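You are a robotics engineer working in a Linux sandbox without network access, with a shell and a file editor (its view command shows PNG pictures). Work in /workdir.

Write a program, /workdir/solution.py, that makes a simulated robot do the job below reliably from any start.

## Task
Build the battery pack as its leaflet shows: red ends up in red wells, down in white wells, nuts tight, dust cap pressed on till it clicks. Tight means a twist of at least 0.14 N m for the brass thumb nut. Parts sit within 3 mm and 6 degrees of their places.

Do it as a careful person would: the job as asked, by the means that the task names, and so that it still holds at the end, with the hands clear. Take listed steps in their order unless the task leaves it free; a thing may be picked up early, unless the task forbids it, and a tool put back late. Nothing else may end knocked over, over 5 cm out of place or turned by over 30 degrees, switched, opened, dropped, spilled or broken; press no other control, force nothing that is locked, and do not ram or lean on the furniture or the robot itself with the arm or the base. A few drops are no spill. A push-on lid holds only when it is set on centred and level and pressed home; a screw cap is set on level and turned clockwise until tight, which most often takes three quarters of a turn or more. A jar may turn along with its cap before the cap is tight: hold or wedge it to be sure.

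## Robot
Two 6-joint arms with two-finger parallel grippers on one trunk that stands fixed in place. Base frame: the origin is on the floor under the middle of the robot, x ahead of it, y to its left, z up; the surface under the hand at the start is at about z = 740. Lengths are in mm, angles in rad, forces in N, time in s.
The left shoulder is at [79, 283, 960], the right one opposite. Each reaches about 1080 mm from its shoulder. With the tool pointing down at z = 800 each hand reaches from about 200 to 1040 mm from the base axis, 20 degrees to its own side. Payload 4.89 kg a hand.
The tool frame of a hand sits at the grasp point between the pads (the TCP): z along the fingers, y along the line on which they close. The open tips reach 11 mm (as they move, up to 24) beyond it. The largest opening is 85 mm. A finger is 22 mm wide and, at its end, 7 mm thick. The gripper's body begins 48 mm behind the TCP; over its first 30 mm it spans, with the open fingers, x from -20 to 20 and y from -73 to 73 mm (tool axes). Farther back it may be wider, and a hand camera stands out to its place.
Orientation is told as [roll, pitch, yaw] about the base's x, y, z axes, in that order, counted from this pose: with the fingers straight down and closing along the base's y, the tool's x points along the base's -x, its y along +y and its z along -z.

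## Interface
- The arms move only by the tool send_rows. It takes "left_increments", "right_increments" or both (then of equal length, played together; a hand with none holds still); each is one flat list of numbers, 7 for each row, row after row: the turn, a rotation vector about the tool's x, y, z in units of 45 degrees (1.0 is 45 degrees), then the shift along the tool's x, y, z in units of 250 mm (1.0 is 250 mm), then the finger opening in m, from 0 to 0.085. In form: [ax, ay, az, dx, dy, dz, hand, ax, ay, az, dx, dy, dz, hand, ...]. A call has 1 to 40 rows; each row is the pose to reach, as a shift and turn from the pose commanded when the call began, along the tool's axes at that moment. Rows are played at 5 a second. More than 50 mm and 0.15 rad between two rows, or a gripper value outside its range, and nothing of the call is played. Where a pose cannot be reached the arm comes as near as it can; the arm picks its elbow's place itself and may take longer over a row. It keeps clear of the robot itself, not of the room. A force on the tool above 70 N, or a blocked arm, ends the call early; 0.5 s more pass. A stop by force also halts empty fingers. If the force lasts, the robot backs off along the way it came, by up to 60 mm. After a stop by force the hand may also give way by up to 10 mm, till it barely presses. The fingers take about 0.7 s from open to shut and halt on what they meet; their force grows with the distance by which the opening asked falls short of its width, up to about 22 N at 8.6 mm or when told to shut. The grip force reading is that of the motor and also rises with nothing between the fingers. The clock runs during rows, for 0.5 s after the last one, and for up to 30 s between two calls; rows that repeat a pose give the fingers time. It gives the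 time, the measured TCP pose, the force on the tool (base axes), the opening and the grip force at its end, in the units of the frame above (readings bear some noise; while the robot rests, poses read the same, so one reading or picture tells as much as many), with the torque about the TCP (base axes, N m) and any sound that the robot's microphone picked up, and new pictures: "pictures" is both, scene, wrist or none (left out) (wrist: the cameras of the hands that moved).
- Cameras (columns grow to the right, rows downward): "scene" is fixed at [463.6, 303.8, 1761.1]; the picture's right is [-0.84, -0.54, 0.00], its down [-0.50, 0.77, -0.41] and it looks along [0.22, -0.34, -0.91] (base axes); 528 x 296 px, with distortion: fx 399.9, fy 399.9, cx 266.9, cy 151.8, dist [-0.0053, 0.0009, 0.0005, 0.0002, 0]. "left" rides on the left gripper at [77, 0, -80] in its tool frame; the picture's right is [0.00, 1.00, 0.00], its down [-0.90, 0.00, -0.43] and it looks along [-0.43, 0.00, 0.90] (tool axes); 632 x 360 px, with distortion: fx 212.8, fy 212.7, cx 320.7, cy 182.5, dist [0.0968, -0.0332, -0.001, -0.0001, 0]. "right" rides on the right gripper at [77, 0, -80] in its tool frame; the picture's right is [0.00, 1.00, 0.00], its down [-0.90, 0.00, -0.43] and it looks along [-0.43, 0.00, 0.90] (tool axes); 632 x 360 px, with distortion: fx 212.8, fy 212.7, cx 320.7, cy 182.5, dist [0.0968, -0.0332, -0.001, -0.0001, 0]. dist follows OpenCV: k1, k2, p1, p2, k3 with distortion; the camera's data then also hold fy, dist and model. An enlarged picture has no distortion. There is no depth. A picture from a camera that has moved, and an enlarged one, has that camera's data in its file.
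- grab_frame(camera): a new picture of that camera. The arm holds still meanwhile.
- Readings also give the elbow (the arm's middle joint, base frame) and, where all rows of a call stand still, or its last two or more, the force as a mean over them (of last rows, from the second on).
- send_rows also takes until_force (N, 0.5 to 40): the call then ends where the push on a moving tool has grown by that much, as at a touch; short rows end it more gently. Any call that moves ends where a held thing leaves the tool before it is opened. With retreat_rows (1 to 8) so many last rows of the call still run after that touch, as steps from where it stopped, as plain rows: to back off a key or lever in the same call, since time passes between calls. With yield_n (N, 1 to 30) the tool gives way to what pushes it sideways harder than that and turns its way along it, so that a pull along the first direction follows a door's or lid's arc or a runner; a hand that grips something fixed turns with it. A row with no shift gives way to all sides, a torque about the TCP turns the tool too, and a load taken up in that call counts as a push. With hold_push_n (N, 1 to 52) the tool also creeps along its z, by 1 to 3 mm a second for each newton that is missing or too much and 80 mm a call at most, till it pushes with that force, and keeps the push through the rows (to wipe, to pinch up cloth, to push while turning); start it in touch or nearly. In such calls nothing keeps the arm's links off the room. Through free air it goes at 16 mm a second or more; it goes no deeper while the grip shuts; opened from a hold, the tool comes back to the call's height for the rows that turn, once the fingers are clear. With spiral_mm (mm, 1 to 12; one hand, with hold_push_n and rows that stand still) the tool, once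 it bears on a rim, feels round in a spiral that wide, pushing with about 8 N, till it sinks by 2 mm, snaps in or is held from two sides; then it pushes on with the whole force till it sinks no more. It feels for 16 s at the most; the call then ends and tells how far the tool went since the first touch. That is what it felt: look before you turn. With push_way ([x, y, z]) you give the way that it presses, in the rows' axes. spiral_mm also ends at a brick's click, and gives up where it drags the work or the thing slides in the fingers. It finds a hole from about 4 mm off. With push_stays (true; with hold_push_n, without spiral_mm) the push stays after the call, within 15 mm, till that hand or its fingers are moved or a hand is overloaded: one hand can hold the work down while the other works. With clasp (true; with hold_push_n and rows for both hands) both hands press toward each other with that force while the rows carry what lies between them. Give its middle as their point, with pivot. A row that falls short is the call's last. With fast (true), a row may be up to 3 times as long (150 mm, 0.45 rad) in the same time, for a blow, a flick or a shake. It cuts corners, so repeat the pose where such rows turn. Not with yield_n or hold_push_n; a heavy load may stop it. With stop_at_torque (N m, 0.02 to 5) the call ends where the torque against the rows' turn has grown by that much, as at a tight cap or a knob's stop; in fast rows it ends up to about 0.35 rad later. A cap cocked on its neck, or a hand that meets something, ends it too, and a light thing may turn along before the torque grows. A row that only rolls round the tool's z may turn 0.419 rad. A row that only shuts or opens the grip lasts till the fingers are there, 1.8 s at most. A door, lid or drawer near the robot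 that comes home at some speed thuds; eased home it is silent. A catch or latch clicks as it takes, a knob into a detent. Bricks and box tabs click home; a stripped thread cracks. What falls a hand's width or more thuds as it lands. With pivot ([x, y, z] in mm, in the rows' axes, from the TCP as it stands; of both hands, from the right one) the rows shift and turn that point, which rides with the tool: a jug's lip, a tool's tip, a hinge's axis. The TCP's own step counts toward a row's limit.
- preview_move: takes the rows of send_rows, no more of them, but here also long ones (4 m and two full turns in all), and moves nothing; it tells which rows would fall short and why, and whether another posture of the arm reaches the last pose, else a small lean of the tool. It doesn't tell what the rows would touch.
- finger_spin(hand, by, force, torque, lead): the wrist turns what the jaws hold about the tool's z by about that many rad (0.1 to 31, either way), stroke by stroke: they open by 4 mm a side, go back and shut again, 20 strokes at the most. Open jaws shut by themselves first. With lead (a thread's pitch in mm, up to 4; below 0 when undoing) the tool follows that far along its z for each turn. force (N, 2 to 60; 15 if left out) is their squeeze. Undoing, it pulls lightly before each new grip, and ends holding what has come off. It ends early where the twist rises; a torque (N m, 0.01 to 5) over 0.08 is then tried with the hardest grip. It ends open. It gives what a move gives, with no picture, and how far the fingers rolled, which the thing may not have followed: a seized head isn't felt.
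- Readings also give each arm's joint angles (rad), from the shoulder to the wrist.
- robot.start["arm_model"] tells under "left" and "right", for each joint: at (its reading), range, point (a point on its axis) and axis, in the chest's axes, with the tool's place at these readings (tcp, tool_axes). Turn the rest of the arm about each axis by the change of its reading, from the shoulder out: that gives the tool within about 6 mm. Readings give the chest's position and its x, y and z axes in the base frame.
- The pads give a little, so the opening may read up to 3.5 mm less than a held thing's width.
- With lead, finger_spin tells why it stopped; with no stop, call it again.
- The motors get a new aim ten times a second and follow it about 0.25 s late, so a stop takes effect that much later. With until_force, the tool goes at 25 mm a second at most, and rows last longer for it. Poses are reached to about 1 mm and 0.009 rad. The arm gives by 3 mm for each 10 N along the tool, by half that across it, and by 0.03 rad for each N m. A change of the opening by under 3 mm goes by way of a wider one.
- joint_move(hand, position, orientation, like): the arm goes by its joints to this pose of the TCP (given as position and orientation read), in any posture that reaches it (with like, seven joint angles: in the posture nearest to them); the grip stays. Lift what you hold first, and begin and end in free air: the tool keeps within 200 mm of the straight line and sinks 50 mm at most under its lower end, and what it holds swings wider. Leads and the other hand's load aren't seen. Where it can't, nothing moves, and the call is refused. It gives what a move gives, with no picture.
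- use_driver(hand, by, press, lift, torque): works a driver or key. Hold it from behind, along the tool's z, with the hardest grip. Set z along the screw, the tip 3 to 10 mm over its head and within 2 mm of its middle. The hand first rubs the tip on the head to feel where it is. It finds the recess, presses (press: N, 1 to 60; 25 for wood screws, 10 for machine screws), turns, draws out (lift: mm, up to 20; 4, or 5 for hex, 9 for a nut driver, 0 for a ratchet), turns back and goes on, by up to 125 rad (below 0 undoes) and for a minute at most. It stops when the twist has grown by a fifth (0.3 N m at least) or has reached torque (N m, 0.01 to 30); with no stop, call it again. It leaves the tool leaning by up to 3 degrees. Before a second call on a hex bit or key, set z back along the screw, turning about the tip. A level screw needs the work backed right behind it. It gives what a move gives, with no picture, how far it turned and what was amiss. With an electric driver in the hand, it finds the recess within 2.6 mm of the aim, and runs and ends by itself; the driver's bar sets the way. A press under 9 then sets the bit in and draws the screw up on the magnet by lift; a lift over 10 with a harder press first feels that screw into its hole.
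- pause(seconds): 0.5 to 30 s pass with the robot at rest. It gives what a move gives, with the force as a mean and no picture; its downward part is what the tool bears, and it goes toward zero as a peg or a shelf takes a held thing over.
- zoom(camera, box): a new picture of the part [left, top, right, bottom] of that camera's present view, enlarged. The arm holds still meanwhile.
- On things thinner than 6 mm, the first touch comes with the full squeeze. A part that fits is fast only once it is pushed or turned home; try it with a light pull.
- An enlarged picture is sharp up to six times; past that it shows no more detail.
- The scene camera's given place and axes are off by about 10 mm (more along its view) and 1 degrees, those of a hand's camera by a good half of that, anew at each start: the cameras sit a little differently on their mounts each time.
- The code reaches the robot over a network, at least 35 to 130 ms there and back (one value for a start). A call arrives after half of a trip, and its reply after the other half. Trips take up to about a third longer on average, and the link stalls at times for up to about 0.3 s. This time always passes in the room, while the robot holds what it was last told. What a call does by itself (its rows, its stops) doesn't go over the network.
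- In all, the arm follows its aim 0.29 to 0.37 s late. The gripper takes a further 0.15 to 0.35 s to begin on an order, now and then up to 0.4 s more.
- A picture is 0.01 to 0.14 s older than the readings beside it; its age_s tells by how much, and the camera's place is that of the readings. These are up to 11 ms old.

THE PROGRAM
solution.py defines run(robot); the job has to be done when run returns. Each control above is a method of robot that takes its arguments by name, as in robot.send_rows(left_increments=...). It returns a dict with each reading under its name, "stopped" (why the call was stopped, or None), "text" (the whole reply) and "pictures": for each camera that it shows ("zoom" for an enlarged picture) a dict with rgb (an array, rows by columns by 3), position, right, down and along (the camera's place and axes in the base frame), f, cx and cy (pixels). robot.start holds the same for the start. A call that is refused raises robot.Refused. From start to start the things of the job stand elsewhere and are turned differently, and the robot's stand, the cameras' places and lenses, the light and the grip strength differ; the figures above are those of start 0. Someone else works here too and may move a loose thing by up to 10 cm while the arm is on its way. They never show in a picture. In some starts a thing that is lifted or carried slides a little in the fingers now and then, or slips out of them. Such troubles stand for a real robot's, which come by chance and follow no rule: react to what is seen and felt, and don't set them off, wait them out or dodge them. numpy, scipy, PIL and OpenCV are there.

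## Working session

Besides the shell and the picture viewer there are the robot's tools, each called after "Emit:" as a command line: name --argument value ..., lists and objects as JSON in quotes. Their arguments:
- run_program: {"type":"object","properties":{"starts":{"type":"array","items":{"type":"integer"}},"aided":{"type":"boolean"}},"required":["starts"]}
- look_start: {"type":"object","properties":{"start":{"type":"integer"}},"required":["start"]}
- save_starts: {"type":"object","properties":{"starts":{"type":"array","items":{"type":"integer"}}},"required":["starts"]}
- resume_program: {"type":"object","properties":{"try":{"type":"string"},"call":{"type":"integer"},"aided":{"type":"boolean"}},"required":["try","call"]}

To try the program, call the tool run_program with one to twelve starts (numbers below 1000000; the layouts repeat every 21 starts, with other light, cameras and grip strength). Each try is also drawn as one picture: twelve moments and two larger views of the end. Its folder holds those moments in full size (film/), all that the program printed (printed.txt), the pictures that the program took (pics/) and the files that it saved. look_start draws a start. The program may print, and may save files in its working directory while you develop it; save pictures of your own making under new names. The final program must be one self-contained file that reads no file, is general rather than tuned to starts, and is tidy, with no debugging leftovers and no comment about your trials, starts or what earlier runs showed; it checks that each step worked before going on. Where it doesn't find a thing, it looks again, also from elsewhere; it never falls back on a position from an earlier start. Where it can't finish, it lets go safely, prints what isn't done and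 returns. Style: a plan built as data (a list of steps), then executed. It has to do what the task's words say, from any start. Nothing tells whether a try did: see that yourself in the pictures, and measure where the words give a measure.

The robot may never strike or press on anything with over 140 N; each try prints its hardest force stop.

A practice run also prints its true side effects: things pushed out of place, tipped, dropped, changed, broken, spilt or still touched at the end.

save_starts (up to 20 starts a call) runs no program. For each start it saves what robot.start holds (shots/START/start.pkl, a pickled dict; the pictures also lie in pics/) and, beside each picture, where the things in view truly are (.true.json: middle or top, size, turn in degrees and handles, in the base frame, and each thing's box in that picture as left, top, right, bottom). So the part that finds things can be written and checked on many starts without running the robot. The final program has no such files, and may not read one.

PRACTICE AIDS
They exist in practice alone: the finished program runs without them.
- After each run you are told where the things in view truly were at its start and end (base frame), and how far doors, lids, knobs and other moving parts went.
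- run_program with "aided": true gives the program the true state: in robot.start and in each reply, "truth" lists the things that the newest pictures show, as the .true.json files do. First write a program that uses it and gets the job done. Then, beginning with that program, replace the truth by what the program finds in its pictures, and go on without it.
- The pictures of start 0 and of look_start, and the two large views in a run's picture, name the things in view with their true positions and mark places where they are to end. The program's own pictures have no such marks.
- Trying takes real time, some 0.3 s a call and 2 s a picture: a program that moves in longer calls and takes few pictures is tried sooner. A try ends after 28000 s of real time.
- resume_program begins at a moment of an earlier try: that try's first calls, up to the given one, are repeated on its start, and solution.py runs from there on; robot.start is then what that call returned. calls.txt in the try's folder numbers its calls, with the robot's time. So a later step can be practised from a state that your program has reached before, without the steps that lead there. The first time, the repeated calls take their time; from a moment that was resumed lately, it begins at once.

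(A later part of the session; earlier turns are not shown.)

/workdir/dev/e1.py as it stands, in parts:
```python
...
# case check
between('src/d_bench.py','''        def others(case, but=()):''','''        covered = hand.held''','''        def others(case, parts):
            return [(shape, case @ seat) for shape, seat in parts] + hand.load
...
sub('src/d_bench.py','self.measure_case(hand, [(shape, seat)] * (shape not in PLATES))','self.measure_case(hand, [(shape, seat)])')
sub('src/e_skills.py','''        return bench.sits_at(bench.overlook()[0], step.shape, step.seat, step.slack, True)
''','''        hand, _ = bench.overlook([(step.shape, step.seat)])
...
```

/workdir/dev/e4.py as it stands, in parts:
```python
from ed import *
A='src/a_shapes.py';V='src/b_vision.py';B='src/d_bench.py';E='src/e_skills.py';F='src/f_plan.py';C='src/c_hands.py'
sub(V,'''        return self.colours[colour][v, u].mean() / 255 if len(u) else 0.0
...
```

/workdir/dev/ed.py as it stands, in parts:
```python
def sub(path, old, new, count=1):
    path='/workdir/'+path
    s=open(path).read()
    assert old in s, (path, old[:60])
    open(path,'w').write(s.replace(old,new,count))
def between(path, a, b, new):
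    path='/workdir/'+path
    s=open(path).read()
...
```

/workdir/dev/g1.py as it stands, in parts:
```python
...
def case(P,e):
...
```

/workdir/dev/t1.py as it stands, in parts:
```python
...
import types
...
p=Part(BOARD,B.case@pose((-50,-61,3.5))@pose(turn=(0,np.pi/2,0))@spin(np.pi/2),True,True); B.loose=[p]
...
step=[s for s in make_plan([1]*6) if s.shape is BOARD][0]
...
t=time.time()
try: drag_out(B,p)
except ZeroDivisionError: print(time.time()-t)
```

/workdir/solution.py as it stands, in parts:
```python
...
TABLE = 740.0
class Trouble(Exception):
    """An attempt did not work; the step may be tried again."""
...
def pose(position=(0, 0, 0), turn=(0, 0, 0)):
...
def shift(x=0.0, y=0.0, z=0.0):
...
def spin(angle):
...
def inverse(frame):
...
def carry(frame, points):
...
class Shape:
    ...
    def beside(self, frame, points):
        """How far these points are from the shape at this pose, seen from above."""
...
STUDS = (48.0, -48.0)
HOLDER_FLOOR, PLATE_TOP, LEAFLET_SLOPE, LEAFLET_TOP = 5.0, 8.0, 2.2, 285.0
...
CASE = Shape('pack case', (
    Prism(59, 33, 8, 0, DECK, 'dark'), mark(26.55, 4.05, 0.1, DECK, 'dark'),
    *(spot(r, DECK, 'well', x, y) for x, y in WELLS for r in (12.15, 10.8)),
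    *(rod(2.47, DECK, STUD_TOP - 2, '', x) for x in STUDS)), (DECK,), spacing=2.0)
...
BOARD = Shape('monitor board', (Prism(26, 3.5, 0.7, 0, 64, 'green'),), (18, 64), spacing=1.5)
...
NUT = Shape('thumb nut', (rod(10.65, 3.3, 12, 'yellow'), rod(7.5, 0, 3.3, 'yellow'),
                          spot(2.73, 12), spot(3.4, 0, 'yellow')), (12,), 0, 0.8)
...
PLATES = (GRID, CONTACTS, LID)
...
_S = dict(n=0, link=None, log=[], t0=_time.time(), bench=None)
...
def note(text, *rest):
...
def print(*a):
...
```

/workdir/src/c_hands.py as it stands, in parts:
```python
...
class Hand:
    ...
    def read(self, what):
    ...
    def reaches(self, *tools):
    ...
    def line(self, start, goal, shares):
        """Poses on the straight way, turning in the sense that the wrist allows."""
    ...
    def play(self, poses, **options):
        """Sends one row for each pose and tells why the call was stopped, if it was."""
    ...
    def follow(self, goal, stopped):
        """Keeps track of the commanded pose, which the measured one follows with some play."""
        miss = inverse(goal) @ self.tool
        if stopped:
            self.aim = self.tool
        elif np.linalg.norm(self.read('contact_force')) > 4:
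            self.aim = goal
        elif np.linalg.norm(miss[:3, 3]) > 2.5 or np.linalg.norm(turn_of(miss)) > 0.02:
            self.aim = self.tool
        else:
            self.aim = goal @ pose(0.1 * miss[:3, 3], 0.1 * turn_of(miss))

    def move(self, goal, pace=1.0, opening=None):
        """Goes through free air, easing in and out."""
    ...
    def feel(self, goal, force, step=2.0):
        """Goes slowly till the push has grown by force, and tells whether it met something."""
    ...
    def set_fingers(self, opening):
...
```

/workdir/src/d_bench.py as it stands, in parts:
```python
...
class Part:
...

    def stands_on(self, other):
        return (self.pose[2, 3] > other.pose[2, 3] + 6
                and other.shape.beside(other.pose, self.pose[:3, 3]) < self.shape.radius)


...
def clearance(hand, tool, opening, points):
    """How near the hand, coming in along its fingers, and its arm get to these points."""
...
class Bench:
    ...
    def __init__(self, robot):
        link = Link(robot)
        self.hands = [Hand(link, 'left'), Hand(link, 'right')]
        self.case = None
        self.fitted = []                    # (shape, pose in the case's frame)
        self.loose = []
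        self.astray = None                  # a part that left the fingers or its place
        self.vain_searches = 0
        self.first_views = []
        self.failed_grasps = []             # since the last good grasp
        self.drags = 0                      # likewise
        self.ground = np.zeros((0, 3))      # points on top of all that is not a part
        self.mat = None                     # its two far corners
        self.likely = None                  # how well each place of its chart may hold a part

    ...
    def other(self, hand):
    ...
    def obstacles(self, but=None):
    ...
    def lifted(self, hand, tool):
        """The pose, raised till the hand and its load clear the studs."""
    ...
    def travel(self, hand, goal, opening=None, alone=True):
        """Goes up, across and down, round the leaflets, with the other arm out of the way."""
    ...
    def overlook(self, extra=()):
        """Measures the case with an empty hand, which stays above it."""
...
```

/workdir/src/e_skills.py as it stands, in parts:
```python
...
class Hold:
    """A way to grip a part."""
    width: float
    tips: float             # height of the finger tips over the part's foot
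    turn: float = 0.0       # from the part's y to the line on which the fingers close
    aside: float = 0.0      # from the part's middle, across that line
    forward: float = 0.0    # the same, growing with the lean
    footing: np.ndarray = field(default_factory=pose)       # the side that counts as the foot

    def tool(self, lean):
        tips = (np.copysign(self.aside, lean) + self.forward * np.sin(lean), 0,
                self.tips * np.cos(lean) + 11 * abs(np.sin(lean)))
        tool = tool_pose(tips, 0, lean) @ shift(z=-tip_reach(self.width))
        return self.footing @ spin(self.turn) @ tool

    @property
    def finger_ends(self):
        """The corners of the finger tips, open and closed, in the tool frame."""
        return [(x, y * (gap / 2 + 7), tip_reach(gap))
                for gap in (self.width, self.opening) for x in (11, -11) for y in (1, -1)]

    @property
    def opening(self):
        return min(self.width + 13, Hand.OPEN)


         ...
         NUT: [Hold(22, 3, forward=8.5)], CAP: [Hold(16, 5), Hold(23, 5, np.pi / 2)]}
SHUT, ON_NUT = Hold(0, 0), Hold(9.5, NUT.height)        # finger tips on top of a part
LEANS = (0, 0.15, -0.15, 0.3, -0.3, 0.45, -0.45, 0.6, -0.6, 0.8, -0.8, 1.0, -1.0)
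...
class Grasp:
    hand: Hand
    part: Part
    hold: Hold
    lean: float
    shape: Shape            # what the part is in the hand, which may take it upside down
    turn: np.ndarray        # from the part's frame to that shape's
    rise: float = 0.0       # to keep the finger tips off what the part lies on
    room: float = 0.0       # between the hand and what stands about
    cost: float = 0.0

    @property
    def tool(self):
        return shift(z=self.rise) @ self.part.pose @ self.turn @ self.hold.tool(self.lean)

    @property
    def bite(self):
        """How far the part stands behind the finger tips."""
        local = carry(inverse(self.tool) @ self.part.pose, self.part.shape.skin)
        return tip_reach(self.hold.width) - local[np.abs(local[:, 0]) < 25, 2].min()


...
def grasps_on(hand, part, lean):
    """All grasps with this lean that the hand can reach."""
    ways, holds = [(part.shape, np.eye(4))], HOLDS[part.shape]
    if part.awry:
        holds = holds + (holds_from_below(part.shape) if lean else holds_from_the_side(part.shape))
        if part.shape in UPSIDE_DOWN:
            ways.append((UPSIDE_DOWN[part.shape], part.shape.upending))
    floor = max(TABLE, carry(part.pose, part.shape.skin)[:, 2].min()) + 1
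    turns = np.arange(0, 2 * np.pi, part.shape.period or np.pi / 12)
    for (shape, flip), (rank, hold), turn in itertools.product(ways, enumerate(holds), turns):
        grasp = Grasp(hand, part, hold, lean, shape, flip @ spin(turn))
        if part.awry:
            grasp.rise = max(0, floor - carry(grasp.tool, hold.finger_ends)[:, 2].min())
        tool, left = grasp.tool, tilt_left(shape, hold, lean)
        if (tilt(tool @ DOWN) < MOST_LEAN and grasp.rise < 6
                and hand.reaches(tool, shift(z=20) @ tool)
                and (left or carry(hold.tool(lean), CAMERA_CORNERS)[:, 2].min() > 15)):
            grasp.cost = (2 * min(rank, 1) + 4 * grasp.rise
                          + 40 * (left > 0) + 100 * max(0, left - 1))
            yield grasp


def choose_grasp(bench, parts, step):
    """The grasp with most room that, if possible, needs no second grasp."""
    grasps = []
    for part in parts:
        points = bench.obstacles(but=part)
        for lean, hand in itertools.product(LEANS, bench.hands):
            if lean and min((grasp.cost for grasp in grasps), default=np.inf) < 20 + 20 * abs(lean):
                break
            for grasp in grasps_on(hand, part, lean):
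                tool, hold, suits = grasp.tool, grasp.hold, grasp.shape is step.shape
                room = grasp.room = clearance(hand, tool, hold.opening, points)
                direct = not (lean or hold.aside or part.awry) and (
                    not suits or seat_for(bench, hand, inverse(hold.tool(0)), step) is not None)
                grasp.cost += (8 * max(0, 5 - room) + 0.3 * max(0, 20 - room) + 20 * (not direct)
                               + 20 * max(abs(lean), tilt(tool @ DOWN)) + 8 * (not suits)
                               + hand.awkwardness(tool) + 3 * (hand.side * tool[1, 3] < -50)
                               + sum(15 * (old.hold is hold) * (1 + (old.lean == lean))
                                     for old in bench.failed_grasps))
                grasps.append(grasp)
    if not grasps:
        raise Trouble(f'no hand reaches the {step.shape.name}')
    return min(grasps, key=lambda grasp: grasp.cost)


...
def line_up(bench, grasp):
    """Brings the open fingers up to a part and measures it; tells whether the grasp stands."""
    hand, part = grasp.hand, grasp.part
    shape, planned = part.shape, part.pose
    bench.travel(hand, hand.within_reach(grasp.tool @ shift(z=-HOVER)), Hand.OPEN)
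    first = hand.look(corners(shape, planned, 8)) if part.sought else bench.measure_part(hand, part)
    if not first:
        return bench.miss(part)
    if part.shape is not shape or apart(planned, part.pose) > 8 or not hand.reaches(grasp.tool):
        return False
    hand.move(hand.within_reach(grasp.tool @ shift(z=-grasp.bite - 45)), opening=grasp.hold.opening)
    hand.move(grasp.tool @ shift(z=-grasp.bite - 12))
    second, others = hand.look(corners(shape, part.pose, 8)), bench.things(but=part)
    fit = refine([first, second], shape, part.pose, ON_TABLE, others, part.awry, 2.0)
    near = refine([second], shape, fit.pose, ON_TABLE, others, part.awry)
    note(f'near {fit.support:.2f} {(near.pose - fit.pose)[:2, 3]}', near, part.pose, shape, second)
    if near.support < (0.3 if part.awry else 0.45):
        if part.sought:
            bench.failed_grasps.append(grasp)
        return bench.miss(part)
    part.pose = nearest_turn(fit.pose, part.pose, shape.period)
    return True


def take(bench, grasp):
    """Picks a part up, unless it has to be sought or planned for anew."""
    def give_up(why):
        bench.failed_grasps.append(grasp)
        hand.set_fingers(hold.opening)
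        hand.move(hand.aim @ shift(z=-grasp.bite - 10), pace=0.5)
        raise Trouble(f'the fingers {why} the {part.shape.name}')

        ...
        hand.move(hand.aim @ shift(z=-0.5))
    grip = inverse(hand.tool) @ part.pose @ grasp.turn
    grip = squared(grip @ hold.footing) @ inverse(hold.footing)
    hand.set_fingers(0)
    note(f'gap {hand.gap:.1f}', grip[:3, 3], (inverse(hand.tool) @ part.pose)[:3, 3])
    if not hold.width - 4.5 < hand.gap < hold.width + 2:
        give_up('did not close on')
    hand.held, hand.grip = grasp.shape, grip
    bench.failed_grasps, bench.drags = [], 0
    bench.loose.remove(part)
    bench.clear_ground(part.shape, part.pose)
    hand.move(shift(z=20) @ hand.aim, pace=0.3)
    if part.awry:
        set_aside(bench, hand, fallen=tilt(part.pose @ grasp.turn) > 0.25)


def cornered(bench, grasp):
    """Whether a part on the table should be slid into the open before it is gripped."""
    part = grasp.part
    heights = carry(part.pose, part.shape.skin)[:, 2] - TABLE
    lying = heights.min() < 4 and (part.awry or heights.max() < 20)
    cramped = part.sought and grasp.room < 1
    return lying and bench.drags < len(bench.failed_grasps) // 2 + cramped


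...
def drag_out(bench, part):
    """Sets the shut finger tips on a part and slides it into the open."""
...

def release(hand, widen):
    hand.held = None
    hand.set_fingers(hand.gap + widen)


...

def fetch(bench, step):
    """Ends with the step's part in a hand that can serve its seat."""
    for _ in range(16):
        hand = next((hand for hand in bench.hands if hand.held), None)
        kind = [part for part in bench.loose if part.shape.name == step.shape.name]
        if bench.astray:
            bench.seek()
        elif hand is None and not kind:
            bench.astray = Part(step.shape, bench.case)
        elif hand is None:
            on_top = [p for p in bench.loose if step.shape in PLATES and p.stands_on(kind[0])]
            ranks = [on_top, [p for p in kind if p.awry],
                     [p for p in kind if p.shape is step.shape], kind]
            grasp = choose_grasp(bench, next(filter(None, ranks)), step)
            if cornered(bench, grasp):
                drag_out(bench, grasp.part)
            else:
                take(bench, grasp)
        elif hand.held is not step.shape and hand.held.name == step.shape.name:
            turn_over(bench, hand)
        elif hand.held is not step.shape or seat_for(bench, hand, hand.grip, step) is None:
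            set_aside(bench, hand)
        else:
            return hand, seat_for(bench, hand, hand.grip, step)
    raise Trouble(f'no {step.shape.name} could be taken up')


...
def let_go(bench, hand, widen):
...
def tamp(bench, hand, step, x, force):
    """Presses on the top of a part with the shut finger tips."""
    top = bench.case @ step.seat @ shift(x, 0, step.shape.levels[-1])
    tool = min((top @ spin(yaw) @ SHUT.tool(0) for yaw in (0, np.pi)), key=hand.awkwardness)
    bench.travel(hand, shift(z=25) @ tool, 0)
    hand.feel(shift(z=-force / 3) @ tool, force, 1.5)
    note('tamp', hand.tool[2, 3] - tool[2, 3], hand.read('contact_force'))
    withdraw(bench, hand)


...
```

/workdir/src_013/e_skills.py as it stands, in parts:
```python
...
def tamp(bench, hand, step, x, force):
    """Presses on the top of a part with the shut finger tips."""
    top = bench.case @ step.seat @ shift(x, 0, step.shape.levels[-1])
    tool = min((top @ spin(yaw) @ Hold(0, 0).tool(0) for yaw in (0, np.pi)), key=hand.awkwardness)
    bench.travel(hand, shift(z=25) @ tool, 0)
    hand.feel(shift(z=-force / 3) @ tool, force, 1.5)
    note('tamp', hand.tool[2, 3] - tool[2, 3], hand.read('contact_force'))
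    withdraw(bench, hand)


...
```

```bash
cd /workdir; for s in 35 36; do echo "== $s"; grep -A100 "== snug nut 2" runs/027_start$s/log.txt | grep "REL\|pressed\|twisted\|PRINT\|spin\|case sup" | sed 's/; the commanded pose is now the measured one//; s/the torque grew by the amount asked/TQ/; s/the twist at the wrist rose to the torque asked for/TW/' | cut -c8-150; done; for s in 37 32 39; do echo "== $s"; grep "==\|drag\|truth\|grasp\|RECOV\|PRINT\|STOP" runs/027_start$s/log.txt | sed 's/ yaw.*//' | cut -c8-110 | awk '!/truth/ || prev~/drag/ || 1 {print} {prev=$0}' | head -44; done
```

```text
== 35
c141 #14 v34 case sup 0.72/662 at [546.75 181.62 740.  ] d [ 0.05 -0.35 -0.  ] [ 0.   -0.   -0.06]
c145 spin 12 0.06 3.456 TW [503.5 205.2 857.8]
c149 REL snug nut 2 case [544.0, 180.0, 793.0] -31.0 nuts [(274, 837.0), (200, 837.0)]
c152 #15 v35 case sup 0.88/729 at [544.2  179.55 740.  ] d [-1.3  -3.02 -0.  ] [-0.   -0.   -3.68]
c156 spin 12 0.06 6.597 TW [584.1 154.7 857.7]
c160 REL snug nut 1 case [601.0, 200.0, 793.0] -109.0 nuts [(335, 837.0), (200, 837.0)]
c164 #16 v38 case sup 0.57/799 at [599.4  199.92 740.  ] d [36.59 46.08  0.  ] [  0.     0.   -78.47]
c168 pressed -0.5961470171015435 [0.14 0.16 0.09] [-6.6  1.5 29.2]
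c169 twisted stopped in row 9 (left hand): TQ [-0.01  0.02 -0.03] [-0.5 -0.5  1.2] 9.5
c173 REL tighten nut 1 case [602.0, 200.0, 793.0] -110.0 nuts [(324, 837.0), (201, 837.0)]
c176 #17 v39 case sup 0.74/808 at [602.01 199.19 740.  ] d [-0.2  2.7  0. ] [ 0.   -0.    0.27]
c180 pressed -0.3959977928660692 [ 0.05  0.24 -0.02] [-5.9  0.3 31.5]
c181 twisted stopped in row 9 (left hand): TQ [ 0.08  0.01 -0.02] [0.9 1.6 2.1] 5.2
c185 REL tighten nut 2 case [602.0, 200.0, 793.0] -110.0 nuts [(323, 837.0), (188, 837.0)]
c188 #18 v40 case sup 0.74/803 at [602.5  199.91 740.  ] d [-0.84  0.23  0.  ] [-0.    0.   -0.51]
c192 pressed -0.7959162043367769 [0.11 0.22 0.08] [-6.2  1.2 29.4]
c193 twisted stopped in row 3 (left hand): TQ [ 0.02 -0.02 -0.03] [0.2 0.9 1.8] 10.2
c197 REL retighten nut 1 case [603.0, 200.0, 793.0] -110.0 nuts [(324, 837.0), (188, 837.0)]
c197 PRINT undone []
== 36
c134 #14 v35 case sup 0.89/796 at [786.81  20.22 740.  ] d [-0.53  0.84 -0.  ] [0.   0.   0.13]
c138 spin 12 0.06 5.341 TW [799.8 -26.5 856.2]
c142 REL snug nut 2 case [847.0, -27.0, 793.0] 0.0 nuts [(224, 837.0), (212, 837.0)]
c146 #15 v37 case sup 0.73/681 at [846.03 -27.42 740.  ] d [-60.52 -45.98  -0.  ] [-0.   -0.   76.11]
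c150 spin 12 0.06 0.017 TW [798.2 -27.4 858. ]
c154 REL snug nut 1 case [847.0, -33.0, 793.0] -7.0 nuts [(226, 837.0), (212, 837.0)]
c159 #16 v38 case sup 0.80/662 at [846.23 -33.16 740.  ] d [-0.19  5.73  0.  ] [-0.   -0.   -7.26]
c163 pressed -0.3977469674837266 [-0.15  0.16 -0.05] [-7.8 -3.4 29.9]
c164 twisted stopped in row 23 (right hand): TQ [-0.02  0.05 -0.04] [-0.7  0.   3.4] 9.6
c168 REL tighten nut 1 case [848.0, -34.0, 793.0] -8.0 nuts [(211, 837.0), (212, 837.0)]
c170 #17 v39 case sup 0.82/731 at [847.23 -33.14 740.  ] d [-0.99 -0.14  0.  ] [-0.    0.   -1.33]
c174 pressed -0.19482012246851355 [-0.04  0.07  0.03] [-2.9 -0.7 28.4]
c175 twisted None [0.02 0.   0.02] [ 2.5  2.9 30.5] 10.7
c176 PRINT tighten nut 2: the right hand was stopped: stopped in row 5 (right hand): the held thing left the tool
c180 #18 v40 case sup 0.79/717 at [847.66 -33.32 740.  ] d [-0.45  0.12  0.  ] [-0.   -0.   -0.59]
c183 #19 v41 case sup 0.85/742 at [847.73 -33.22 740.  ] d [-0.05 -0.12 -0.  ] [-0.    0.    0.09]
c187 pressed -0.3949150450993102 [0.02 0.2  0.05] [-5.3 -0.2 35.8]
c188 twisted None [0.14 0.01 0.04] [ 0.7  3.9 32.1] 11.5
c189 PRINT tighten nut 2: the right hand was stopped: stopped in row 5 (right hand): the held thing left the tool
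c193 #20 v42 case sup 0.79/715 at [848.38 -33.86 740.  ] d [-0.74  0.54  0.  ] [-0.    0.   -0.37]
c196 #21 v43 case sup 0.86/743 at [848.33 -33.94 740.  ] d [0.04 0.08 0.  ] [-0.    0.    0.01]
c200 pressed -0.39504329496014634 [-0.05  0.19  0.03] [-2.8 -0.7 37.2]
c201 twisted None [-0.09  0.19  0.06] [-1.9  0.8 35.6] 10.5
c204 PRINT tighten nut 2: the nut is not tight yet
c207 #22 v44 case sup 0.81/716 at [849.06 -34.02 740.  ] d [-0.74 -0.04  0.  ] [-0.   -0.   -0.35]
c210 #23 v45 case sup 0.83/744 at [849.19 -33.97 740.  ] d [-0.12 -0.07  0.  ] [-0.    0.    0.02]
c216 PRINT tighten nut 2: the nut is not tight yet
c217 REL tighten nut 2 case [849.0, -35.0, 793.0] -9.0 nuts [(211, 837.0), (41, 837.0)]
c217 PRINT undone ['tighten nut 2', 'retighten nut 1']
== 37
c69 == monitor board
c69 grasp left monitor board at [928. 290.] cost 22.2
c85 grasp right monitor board at [526. -54.] cost 0.6
c132   truth [(776, 5, 743, 179, 90)]
c132 drag left 23.428653980848505 [-3.72 36.81 -0.  ] [776.61   4.39 774.18] -0.0 0.0
c138 dragged [774.   41.1 771.2] [-1.6 -0.1  8.4]
c168   truth [(776, 5, 743, 179, 90)]
c168 drag left 18.894323030166852 [ -7.76 -28.98   0.  ] [776.54   4.58 772.35] -0.0 0.0
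c174 dragged [769.9 -23.3 770.8] [0.4 2.6 6.9]
c202   truth [(776, 5, 743, 179, 90)]
c202 grasp right monitor board at [777.43  36.56] cost 107.2
c213 STOP stopped in row 8 (right hand): the held thing left the tool; the commanded pose is now the me
c214 PRINT monitor board the monitor board slipped out of the fingers
c242   truth [(769, -30, 743, 178, 90)]
c242 grasp right monitor board at [771.2   1.3] cost 54.9
c283   truth [(502, -28, 772, 119, 0)]
c283 grasp left monitor board at [502.97 -28.6 ] cost 0.5
c295 RECOVERED
c301 == contact board
c301 grasp right contact board at [ 810. -124.] cost 4.6
c344   truth [(770, -10, 744, -176, 0)]
c344 drag right 16.024466057137502 [-1.85 52.97 -0.  ] [770.16 -10.64 772.24] -0.0 0.0
c348 dragged [769.3  40.5 763.8] [-0.7 -6.9  7.6]
c381   truth [(770, -11, 744, -176, 0)]
c381 grasp right contact board at [770.35 -11.29] cost 4.0
c391 RECOVERED
c397 == dust cap
c397 grasp right dust cap at [690. -70.] cost 2.5
c439   truth [(782, 40, 747, -90, 0)]
c439 drag left 77.87795046712307 [-5.44 24.4  -0.  ] [782.16  40.09 778.24] -0.0 0.0
c443 dragged [777.5  64.5 775. ] [ 2.1 -1.5  4.2]
c472   truth [(781, 39, 747, -89, 0)]
c472 grasp left dust cap at [781.59  39.33] cost 31.7
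c488 grasp right dust cap at [476.  46.] cost 0.4
c501 RECOVERED
== 32
c68 == monitor board
c68 grasp left monitor board at [714. 174.] cost 1.4
c113   truth [(717, -76, 743, 150, 90)]
c113 drag left 0.04037114688337029 [ -9.97 -29.35  -0.  ] [717.1  -75.97 771.3 ] -0.5235987755982994 0.
c119 dragged [ 707.7 -104.1  770.8] [0.3 5.2 7.3]
c150   truth [(717, -76, 743, 150, 90)]
c150 grasp right monitor board at [ 701.07 -103.85] cost 97.6
c193   truth [(478, -127, 772, -62, 0)]
c193 grasp right monitor board at [ 478.02 -126.51] cost 1.4
c203 RECOVERED
c209 == contact board
c209 grasp right contact board at [614. -82.] cost 0.7
c248   truth [(675, -68, 744, 120, 0)]
c248 drag left 0.024944762890401595 [  1.37 -26.97  -0.  ] [675.62 -67.67 772.24] -0.5235987755982994 0
c254 dragged [679.  -92.3 771.8] [-0.1  4.1  7.6]
c285   truth [(675, -68, 744, 120, 0)]
c285 grasp right contact board at [675.62 -67.8 ] cost 1.4
c295 RECOVERED
c301 == sleeve
c301 grasp left sleeve at [740. 106.] cost 1.5
c345   truth [(781, -67, 756, -76, 0), (687, -115, 756, -176, 0)]
c345 drag right 72.40351865238061 [ -2.08 -25.92  -0.  ] [ 686.77 -114.62  796.24] -0.0 0.0
c349 dragged [ 685.1 -141.5  793.3] [ 0.6 -2.5  3.6]
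c376   truth [(781, -67, 756, -76, 0), (677, -125, 747, 170, 90)]
c376 grasp right sleeve at [ 679.73 -109.09] cost 50.7
c417   truth [(781, -67, 756, -76, 0), (528, -102, 756, -139, 180)]
c417 grasp right sleeve at [ 528.52 -101.71] cost 0.1
c427 RECOVERED
== 39
c68 == monitor board
c68 grasp left monitor board at [752. 328.] cost 1.4
c120   truth [(553, 196, 743, -150, 90)]
c120 drag left 0.08621447354357503 [  9.86 -34.62  -0.  ] [553.67 196.34 776.04] -0.26179938779915024 0
c124 dragged [563.5 161.5 770.7] [-2.5  4.1  7.8]
c153   truth [(553, 196, 743, -150, 90)]
c153 drag right -23.53914512212564 [-5.18 19.32  0.  ] [552.83 195.08 773.93] 0.7853981633974483 0.0
c159 dragged [548.8 213.8 770.8] [ 1.8 -3.2  8. ]
c187   truth [(553, 196, 743, -150, 90)]
c187 grasp left monitor board at [569.88 167.92] cost 101.9
c230   truth [(498, -128, 772, -91, 0)]
c230 grasp right monitor board at [ 498.14 -127.18] cost 1.2
c240 RECOVERED
c246 == dust cap
c246 grasp left dust cap at [590. -32.] cost 2.3
c283   truth [(642, 49, 747, -48, 0)]
c283 grasp left dust cap at [641.79  48.29] cost 4.2
c322   truth [(599, 26, 747, -2, 0)]
c322 drag left 71.71244883686393 [-6.01 24.27 -0.  ] [599.54  26.53 779.18] -1.3089969389957476 0.0
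c326 dragged [595.1  50.1 778.6] [1.7 1.4 6.2]
c354   truth [(599, 27, 747, -1, 0)]
c354 grasp left dust cap at [599.6   26.89] cost 4.5
c364 RECOVERED
c370 == contact board
c370 grasp right contact board at [ 888. -212.] cost 32.8
c389 grasp right contact board at [ 695. -202.] cost 1.4
c432   truth [(558, 204, 753, 32, 10)]
c432 drag left 0.10124601730685656 [  9.58 -41.92  -0.  ] [557.7  203.67 790.93] -0.26179938779915024 0
c436 dragged [566.6 163.6 771.6] [-3.1  5.2 11. ]
c465   truth [(568, 192, 744, 15, 0)]
c465 grasp left contact board at [567.8  191.69] cost 1.2
c475 RECOVERED
c478 STOP stopped in row 7 (left hand): the held thing left the tool; the commanded pose is now the mea
c479 PRINT contact board the contact board slipped out of the fingers
c506   truth [(701, -194, 744, -29, 0)]
c506 grasp right contact board at [ 701.56 -193.86] cost 0.6
c516 RECOVERED
c521 PRINT contact board the contact board slipped out of the fingers
c546   truth [(694, -202, 744, 0, 0)]
c546 grasp right contact board at [ 694.6  -201.78] cost 0.1
c556 RECOVERED
```

```bash
cd /workdir/dev; cat > e2.py <<'E'
from ed import *
between('src/e_skills.py','def cornered','def release','''def draw_case_off(bench, part):
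    """Pinches a stud and slides the case away from a part that lies against it."""
    def cost(x, angle, pull):
        goal = moved(x, angle, pull)
        return (2 * max(0, 4 - CASE.beside(goal, points).min()) + 8 * abs(angle) + 0.08 * pull
                - CASE.beside(goal, part.skin).clip(0, 35).min() / 2
                - CASE.beside(goal, part.skin).clip(0, 35).mean())

    def moved(x, angle, pull):
        return bench.case @ shift(-x / 2) @ spin(angle) @ shift(x / 2 + np.copysign(pull, x))

    bench.case_moves += 1
    hand, _ = bench.overlook()
    ground = bench.ground[CASE.beside(bench.case, bench.ground) > 12]
    points = np.vstack([ground] + [other.skin for other in bench.loose if other is not part])
    ways = itertools.product(bench.bare_studs, np.linspace(-0.6, 0.6, 9), (0, 20, 40, 60))
    x, angle, pull = min(ways, key=lambda way: cost(*way))
    tops = [seat[2, 3] + PLATE_TOP for shape, seat in bench.fitted if shape in PLATES]
    pinch = Hold(5, max(tops, default=40) + 3).tool(0)
    stud = bench.case @ shift(x + np.copysign(3, x))
    tool = min((stud @ spin(yaw) @ pinch for yaw in (0, np.pi)), key=hand.awkwardness)
    note('draw case', x, angle, pull, cost(x, angle, pull))
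    bench.travel(hand, bench.lifted(hand, tool), 26)
    if not hand.feel(tool, 4, 3):
        hand.set_fingers(0)
        if not hand.feel(moved(x, angle, pull) @ inverse(bench.case) @ tool, 12, 3):
            bench.case = moved(x, angle, pull)
        note('drawn', hand.read('contact_force'), hand.gap)
        hand.set_fingers(22)
    hand.move(bench.lifted(hand, hand.aim), pace=0.4)
    bench.overlook()


''')
sub('src/e_skills.py','''            on_top = [p for p in bench.loose if step.shape in PLATES and p.stands_on(kind[0])]
            ranks = [on_top, [p for p in kind if p.awry],
                     [p for p in kind if p.shape is step.shape], kind]
            grasp = choose_grasp(bench, next(filter(None, ranks)), step)
            if cornered(bench, grasp):
                drag_out(bench, grasp.part)
            else:
                take(bench, grasp)
''','''            go_for(bench, kind, step)
''')
sub('src/e_skills.py','''def fetch(bench, step):''','''def go_for(bench, parts, step):
    """Takes one of these parts, or first clears away what is in the way of the fingers."""
    ranks = [[p for p in parts if p.awry], [p for p in parts if p.shape is step.shape], parts]
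    grasp = choose_grasp(bench, next(filter(None, ranks)), step)
    part, failures = grasp.part, len(bench.failed_grasps)
    others = [other for other in bench.loose if other is not part]
    in_the_way = [other for other in others if part.shape in PLATES and other.stands_on(part)]
    if failures % 3 == 2:
        in_the_way += [other for other in others if part.lies_against(other.shape, other.pose)]
    if (failures + (grasp.room < 3) > 2 * bench.case_moves + 1 and bench.bare_studs
            and part.lies_against(CASE, bench.case)):
        draw_case_off(bench, part)
    else:
        take(bench, choose_grasp(bench, in_the_way, step) if in_the_way else grasp)


def fetch(bench, step):''')
sub('src/e_skills.py','bench.failed_grasps, bench.drags = [], 0','bench.failed_grasps, bench.case_moves = [], 0')
sub('src/d_bench.py','self.drags = 0                      # likewise','self.case_moves = 0                 # likewise')
sub('src/d_bench.py','''    def stands_on(self, other):''','''    @property
    def skin(self):
        return carry(self.pose, self.shape.skin)

    def lies_against(self, shape, frame):
        return self.skin[:, 2].min() < TABLE + 12 and shape.beside(frame, self.skin).min() < 18

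    def stands_on(self, other):''')
sub('src/d_bench.py','''    @property
    def tall(self):''','''    @property
    def bare_studs(self):
        return STUDS[sum(shape is NUT for shape, _ in self.fitted):]

    @property
    def tall(self):''')
sub('src/e_skills.py','carry(part.pose, part.shape.skin)[:, 2].min()) + 1','part.skin[:, 2].min()) + 1')
sub('src/e_skills.py','local = carry(inverse(self.tool) @ self.part.pose, self.part.shape.skin)','local = carry(inverse(self.tool), self.part.skin)')
# narrow opening
sub('src/e_skills.py','''    room: float = 0.0       # between''','''    narrow: bool = False    # the fingers open only just wider than the part
    room: float = 0.0       # between''')
sub('src/e_skills.py','''    @property
    def bite(self):''','''    @property
    def opening(self):
        return self.hold.width + 5 if self.narrow else self.hold.opening

    @property
    def bite(self):''')
sub('src/e_skills.py','''                room = grasp.room = clearance(hand, tool, hold.opening, points)
''','''                room = grasp.room = clearance(hand, tool, hold.opening, points)
                if room < 3 and len(bench.failed_grasps) % 2:
                    grasp.narrow = True
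                    room = clearance(hand, tool, grasp.opening, points)
''')
sub('src/e_skills.py','opening=grasp.hold.opening)','opening=grasp.opening)')
sub('src/e_skills.py','''        hand.set_fingers(hold.opening)
        hand.move(hand.aim @ shift(z=-grasp.bite - 10)''','''        hand.set_fingers(grasp.opening)
        hand.move(hand.aim @ shift(z=-grasp.bite - 10)''')
sub('src/c_hands.py','''        if stopped:
            raise Trouble(f'the {self.name} hand''','''        if stopped and 'left the tool' in stopped:      # the finger tips had only touched it
            stopped = self.play(self.line(self.aim, goal, [*time, 1]))
        if stopped:
            raise Trouble(f'the {self.name} hand''')
sub('src/e_skills.py','SHUT, ON_NUT = Hold(0, 0), Hold(9.5, NUT.height)        # finger tips on top of a part','ON_NUT = Hold(9.5, NUT.height)      # the finger tips on its top, astride the stud')
sub('src/e_skills.py','SHUT.tool(0)','Hold(0, 0).tool(0)')
E
python3 e2.py; cat > corner.py <<'E'


# ---- development: lay the board against the case; slide the case at later stages
_lower_in = lower_in
def lower_in(bench, hand, step, seat):
    if step.shape is BOARD and not getattr(step, 'dropped', 0) and _S['inject']:
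        step.dropped = 1
        points = np.vstack([bench.ground[CASE.beside(bench.case, bench.ground) > 12]] + [p.skin for p in bench.loose])
        best = None
        for yaw, side, x, half in itertools.product((0, np.pi), (1, -1), range(0, 75, 5), (0, np.pi)):
            foot = bench.case @ spin(yaw) @ shift(x, side * 62, 4)
            flat = foot @ pose(turn=(0, -np.pi / 2, 0)) @ spin(np.pi / 2 + half)
            tool = foot @ pose(turn=(0, -0.5, 0)) @ spin(np.pi / 2 + half) @ inverse(hand.grip)
            gap = BOARD.beside(flat, points).min()
            if gap > -2 and clearance(hand, tool, 30, bench.obstacles()) > 2 and hand.reaches(shift(z=120) @ tool):
                score = (BOARD.beside(flat, points) < 14).sum()
                if best is None or score > best[0]: best = score, tool, flat
        if best:
            bench.travel(hand, shift(z=20) @ best[1])
            hand.feel(best[1], 3)
            note('INJECT', best[0], best[2][:3, 3])
            let_go(bench, hand, 25)
            hand.move(hand.aim @ shift(z=-70))
            raise Trouble('injected')
    return _lower_in(bench, hand, step, seat)
_carry_out3 = carry_out
def carry_out(bench, step):
    if step.text == 'cell 1':
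        _S['rng'] = np.random.default_rng(int(bench.case[0, 3] * 7))
        _S['inject'] = True
    if step.text in ('sleeve 1', 'cell grid', 'contact board', 'lid', 'thumb nut 1') and _S['rng'].random() < 0.4:
        side = min((1, -1), key=lambda s: -np.linalg.norm(carry(bench.case, (0, 60 * s, 0))[:2] - (650, 0)))
        try:
            draw_case_off(bench, Part(BOARD, bench.case @ shift(_S['rng'].uniform(0, 64), side * 62, 4) @ pose(turn=(0, -np.pi / 2, 0)) @ spin(np.pi / 2)))
        except Trouble as t:
            print('draw test:', t)
    return _carry_out3(bench, step)
E
cd ..; python3 mk.py; awk 'length>100' solution.py; python3 mk.py hook tell probe corner; cd dev; sed -i 's/^g=choose_grasp.*/B.failed_grasps=[choose_grasp(B,[p],step)]; g=choose_grasp(B,[p],step); print(g.room,g.cost,g.narrow,p.lies_against(CASE,B.case))/; /ways_out/d; s/drag_out(B,p)/B.overlook=lambda: (B.hands[0],0); go_for(B,[p],step)/' t1.py; OMP_NUM_THREADS=1 python3 t1.py
```

```text
2201 lines
2400 lines
[758.29037768 138.78586247 740.        ] [830.34777911 201.109349   747.        ]
-2.851100765954243 178.25588338600232 True True
draw case 48.0 0.6 60 -37.591940307617186
0.07943344116210938
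```

```bash
cd /workdir && ls && cat mk.py && ls src dev runs
```

```text
dev
mk.py
mont.py
pics
runs
shots
solution.py
src
src_009
src_011
src_013
src_015
src_018
src_020
src_021
src_025
start0
v
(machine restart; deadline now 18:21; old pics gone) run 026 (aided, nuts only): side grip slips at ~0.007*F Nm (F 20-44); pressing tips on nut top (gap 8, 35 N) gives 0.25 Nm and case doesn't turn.
Plan: top-press tightening, draw_out (drag) for boxed-in parts, covered case check; then clean run on new numbers (42+, 21-29).
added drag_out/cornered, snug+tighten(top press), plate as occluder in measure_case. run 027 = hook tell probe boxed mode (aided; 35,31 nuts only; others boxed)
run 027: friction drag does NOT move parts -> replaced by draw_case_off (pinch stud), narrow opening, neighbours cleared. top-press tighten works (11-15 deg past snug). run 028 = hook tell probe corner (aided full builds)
"""mk.py [hook] [extra...] [resume=RUN:step_text] [stop=step_text]"""
import glob,sys,re,pickle,zlib,base64
text=''.join(open(f).read() for f in sorted(glob.glob('/workdir/src/[a-z]_*.py')))
if len(sys.argv)==1:
    import ast
    lines=text.split('\n')
    for n in ast.walk(ast.parse(text)):
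        if isinstance(n,ast.Expr) and isinstance(n.value,ast.Call) and getattr(n.value.func,'id','')=='note':
            for i in range(n.lineno-1,n.end_lineno): lines[i]=None
    text='\n'.join(l for l in lines if l is not None)
for extra in sys.argv[1:]:
    if extra.startswith('resume='):
        run,step=extra[7:].split(':')
        raw=open(glob.glob(f'/workdir/runs/{run}/state_{step}.pkl')[0],'rb').read()
        text+=f'\nSTATE = {base64.b64encode(zlib.compress(raw))!r}\n'
        print('resume at call',pickle.loads(raw)['call'])
    elif extra.startswith('stop='): text+=f'\nSTOP_AT = {extra[5:].replace("_"," ")!r}\n'
    else: text+=open(f'/workdir/dev/{extra}.py').read()
open('/workdir/solution.py','w').write(text)
compile(text,'solution.py','exec')
print(len(text.splitlines()),'lines')
dev:
P.pkl
P2.pkl
b1.py
b2.py
backside.py
boxed.py
brief.sh
c1.py
c2.py
c3.py
c4.py
clean_025.py
corner.py
drop.py
e1.py
e2.py
e3.py
e4.py
e5.py
e6.py
e7.py
e8.py
e9.py
ed.py
errors.pkl
explore1.py
g1.py
g2.py
g3.py
g4.py
g5.py
geo.py
hook.py
k1.py
k2.py
k3.py
k4.py
k5.py
k6.py
k7.py
k8.py
last.py
lib.py
m1.py
m10.py
m11.py
m12.py
m13.py
m14.py
m2.py
m3.py
m4.py
m5.py
m6.py
m7.py
m8.py
m9.py
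mode.py
n1.py
n10.py
n11.py
n2.py
n3.py
n4.py
n5.py
n6.py
n7.py
n8.py
n9.py
nut1.py
nut2.py
nuts.py
only.py
probe.py
rider.py
s1.py
s2.py
s3.py
seeks.sh
t1.py
t2.py
t3.py
t4.py
t5.py
t6.py
t7.py
tell.py
tumble.py

runs:
001_start0
003_start0
004_start0
005_start0
006_start0
006_start1
006_start2
006_start3
006_start4
006_start5
006_start6
006_start7
006_start8
006_start9
007_start0
008_start0
008_start4
008_start9
009_start0
009_start1
009_start2
009_start3
010_start0
011_start0
011_start1
011_start2
011_start3
011_start4
011_start5
011_start6
011_start7
011_start8
011_start9
012_start4
013_start0
013_start1
013_start2
013_start4
013_start5
013_start8
013_start9
014_start0
014_start3
014_start6
014_start7
014_start8
014_start9
015_start0
015_start3
015_start6
015_start7
015_start8
015_start9
016_start0
016_start3
016_start6
016_start7
016_start8
016_start9
017_start1
017_start2
017_start4
017_start5
017_start7
018_start0
018_start1
018_start3
018_start6
018_start7
018_start8
018_start9
019_start2
019_start4
019_start5
019_start8
020_start10
020_start11
020_start12
020_start13
020_start4
020_start8
021_start14
021_start15
021_start16
021_start17
021_start18
021_start19
021_start20
023_start12
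023_start15
023_start19
024_start12
024_start19
025_start30
025_start31
025_start32
025_start33
025_start34
025_start35
025_start36
025_start37
025_start38
025_start39
025_start40
025_start41
026_start31
026_start35
026_start36
027_start32
027_start35
027_start36
027_start37
027_start39

src:
a_shapes.py
b_vision.py
c_hands.py
d_bench.py
e_skills.py
f_plan.py
```

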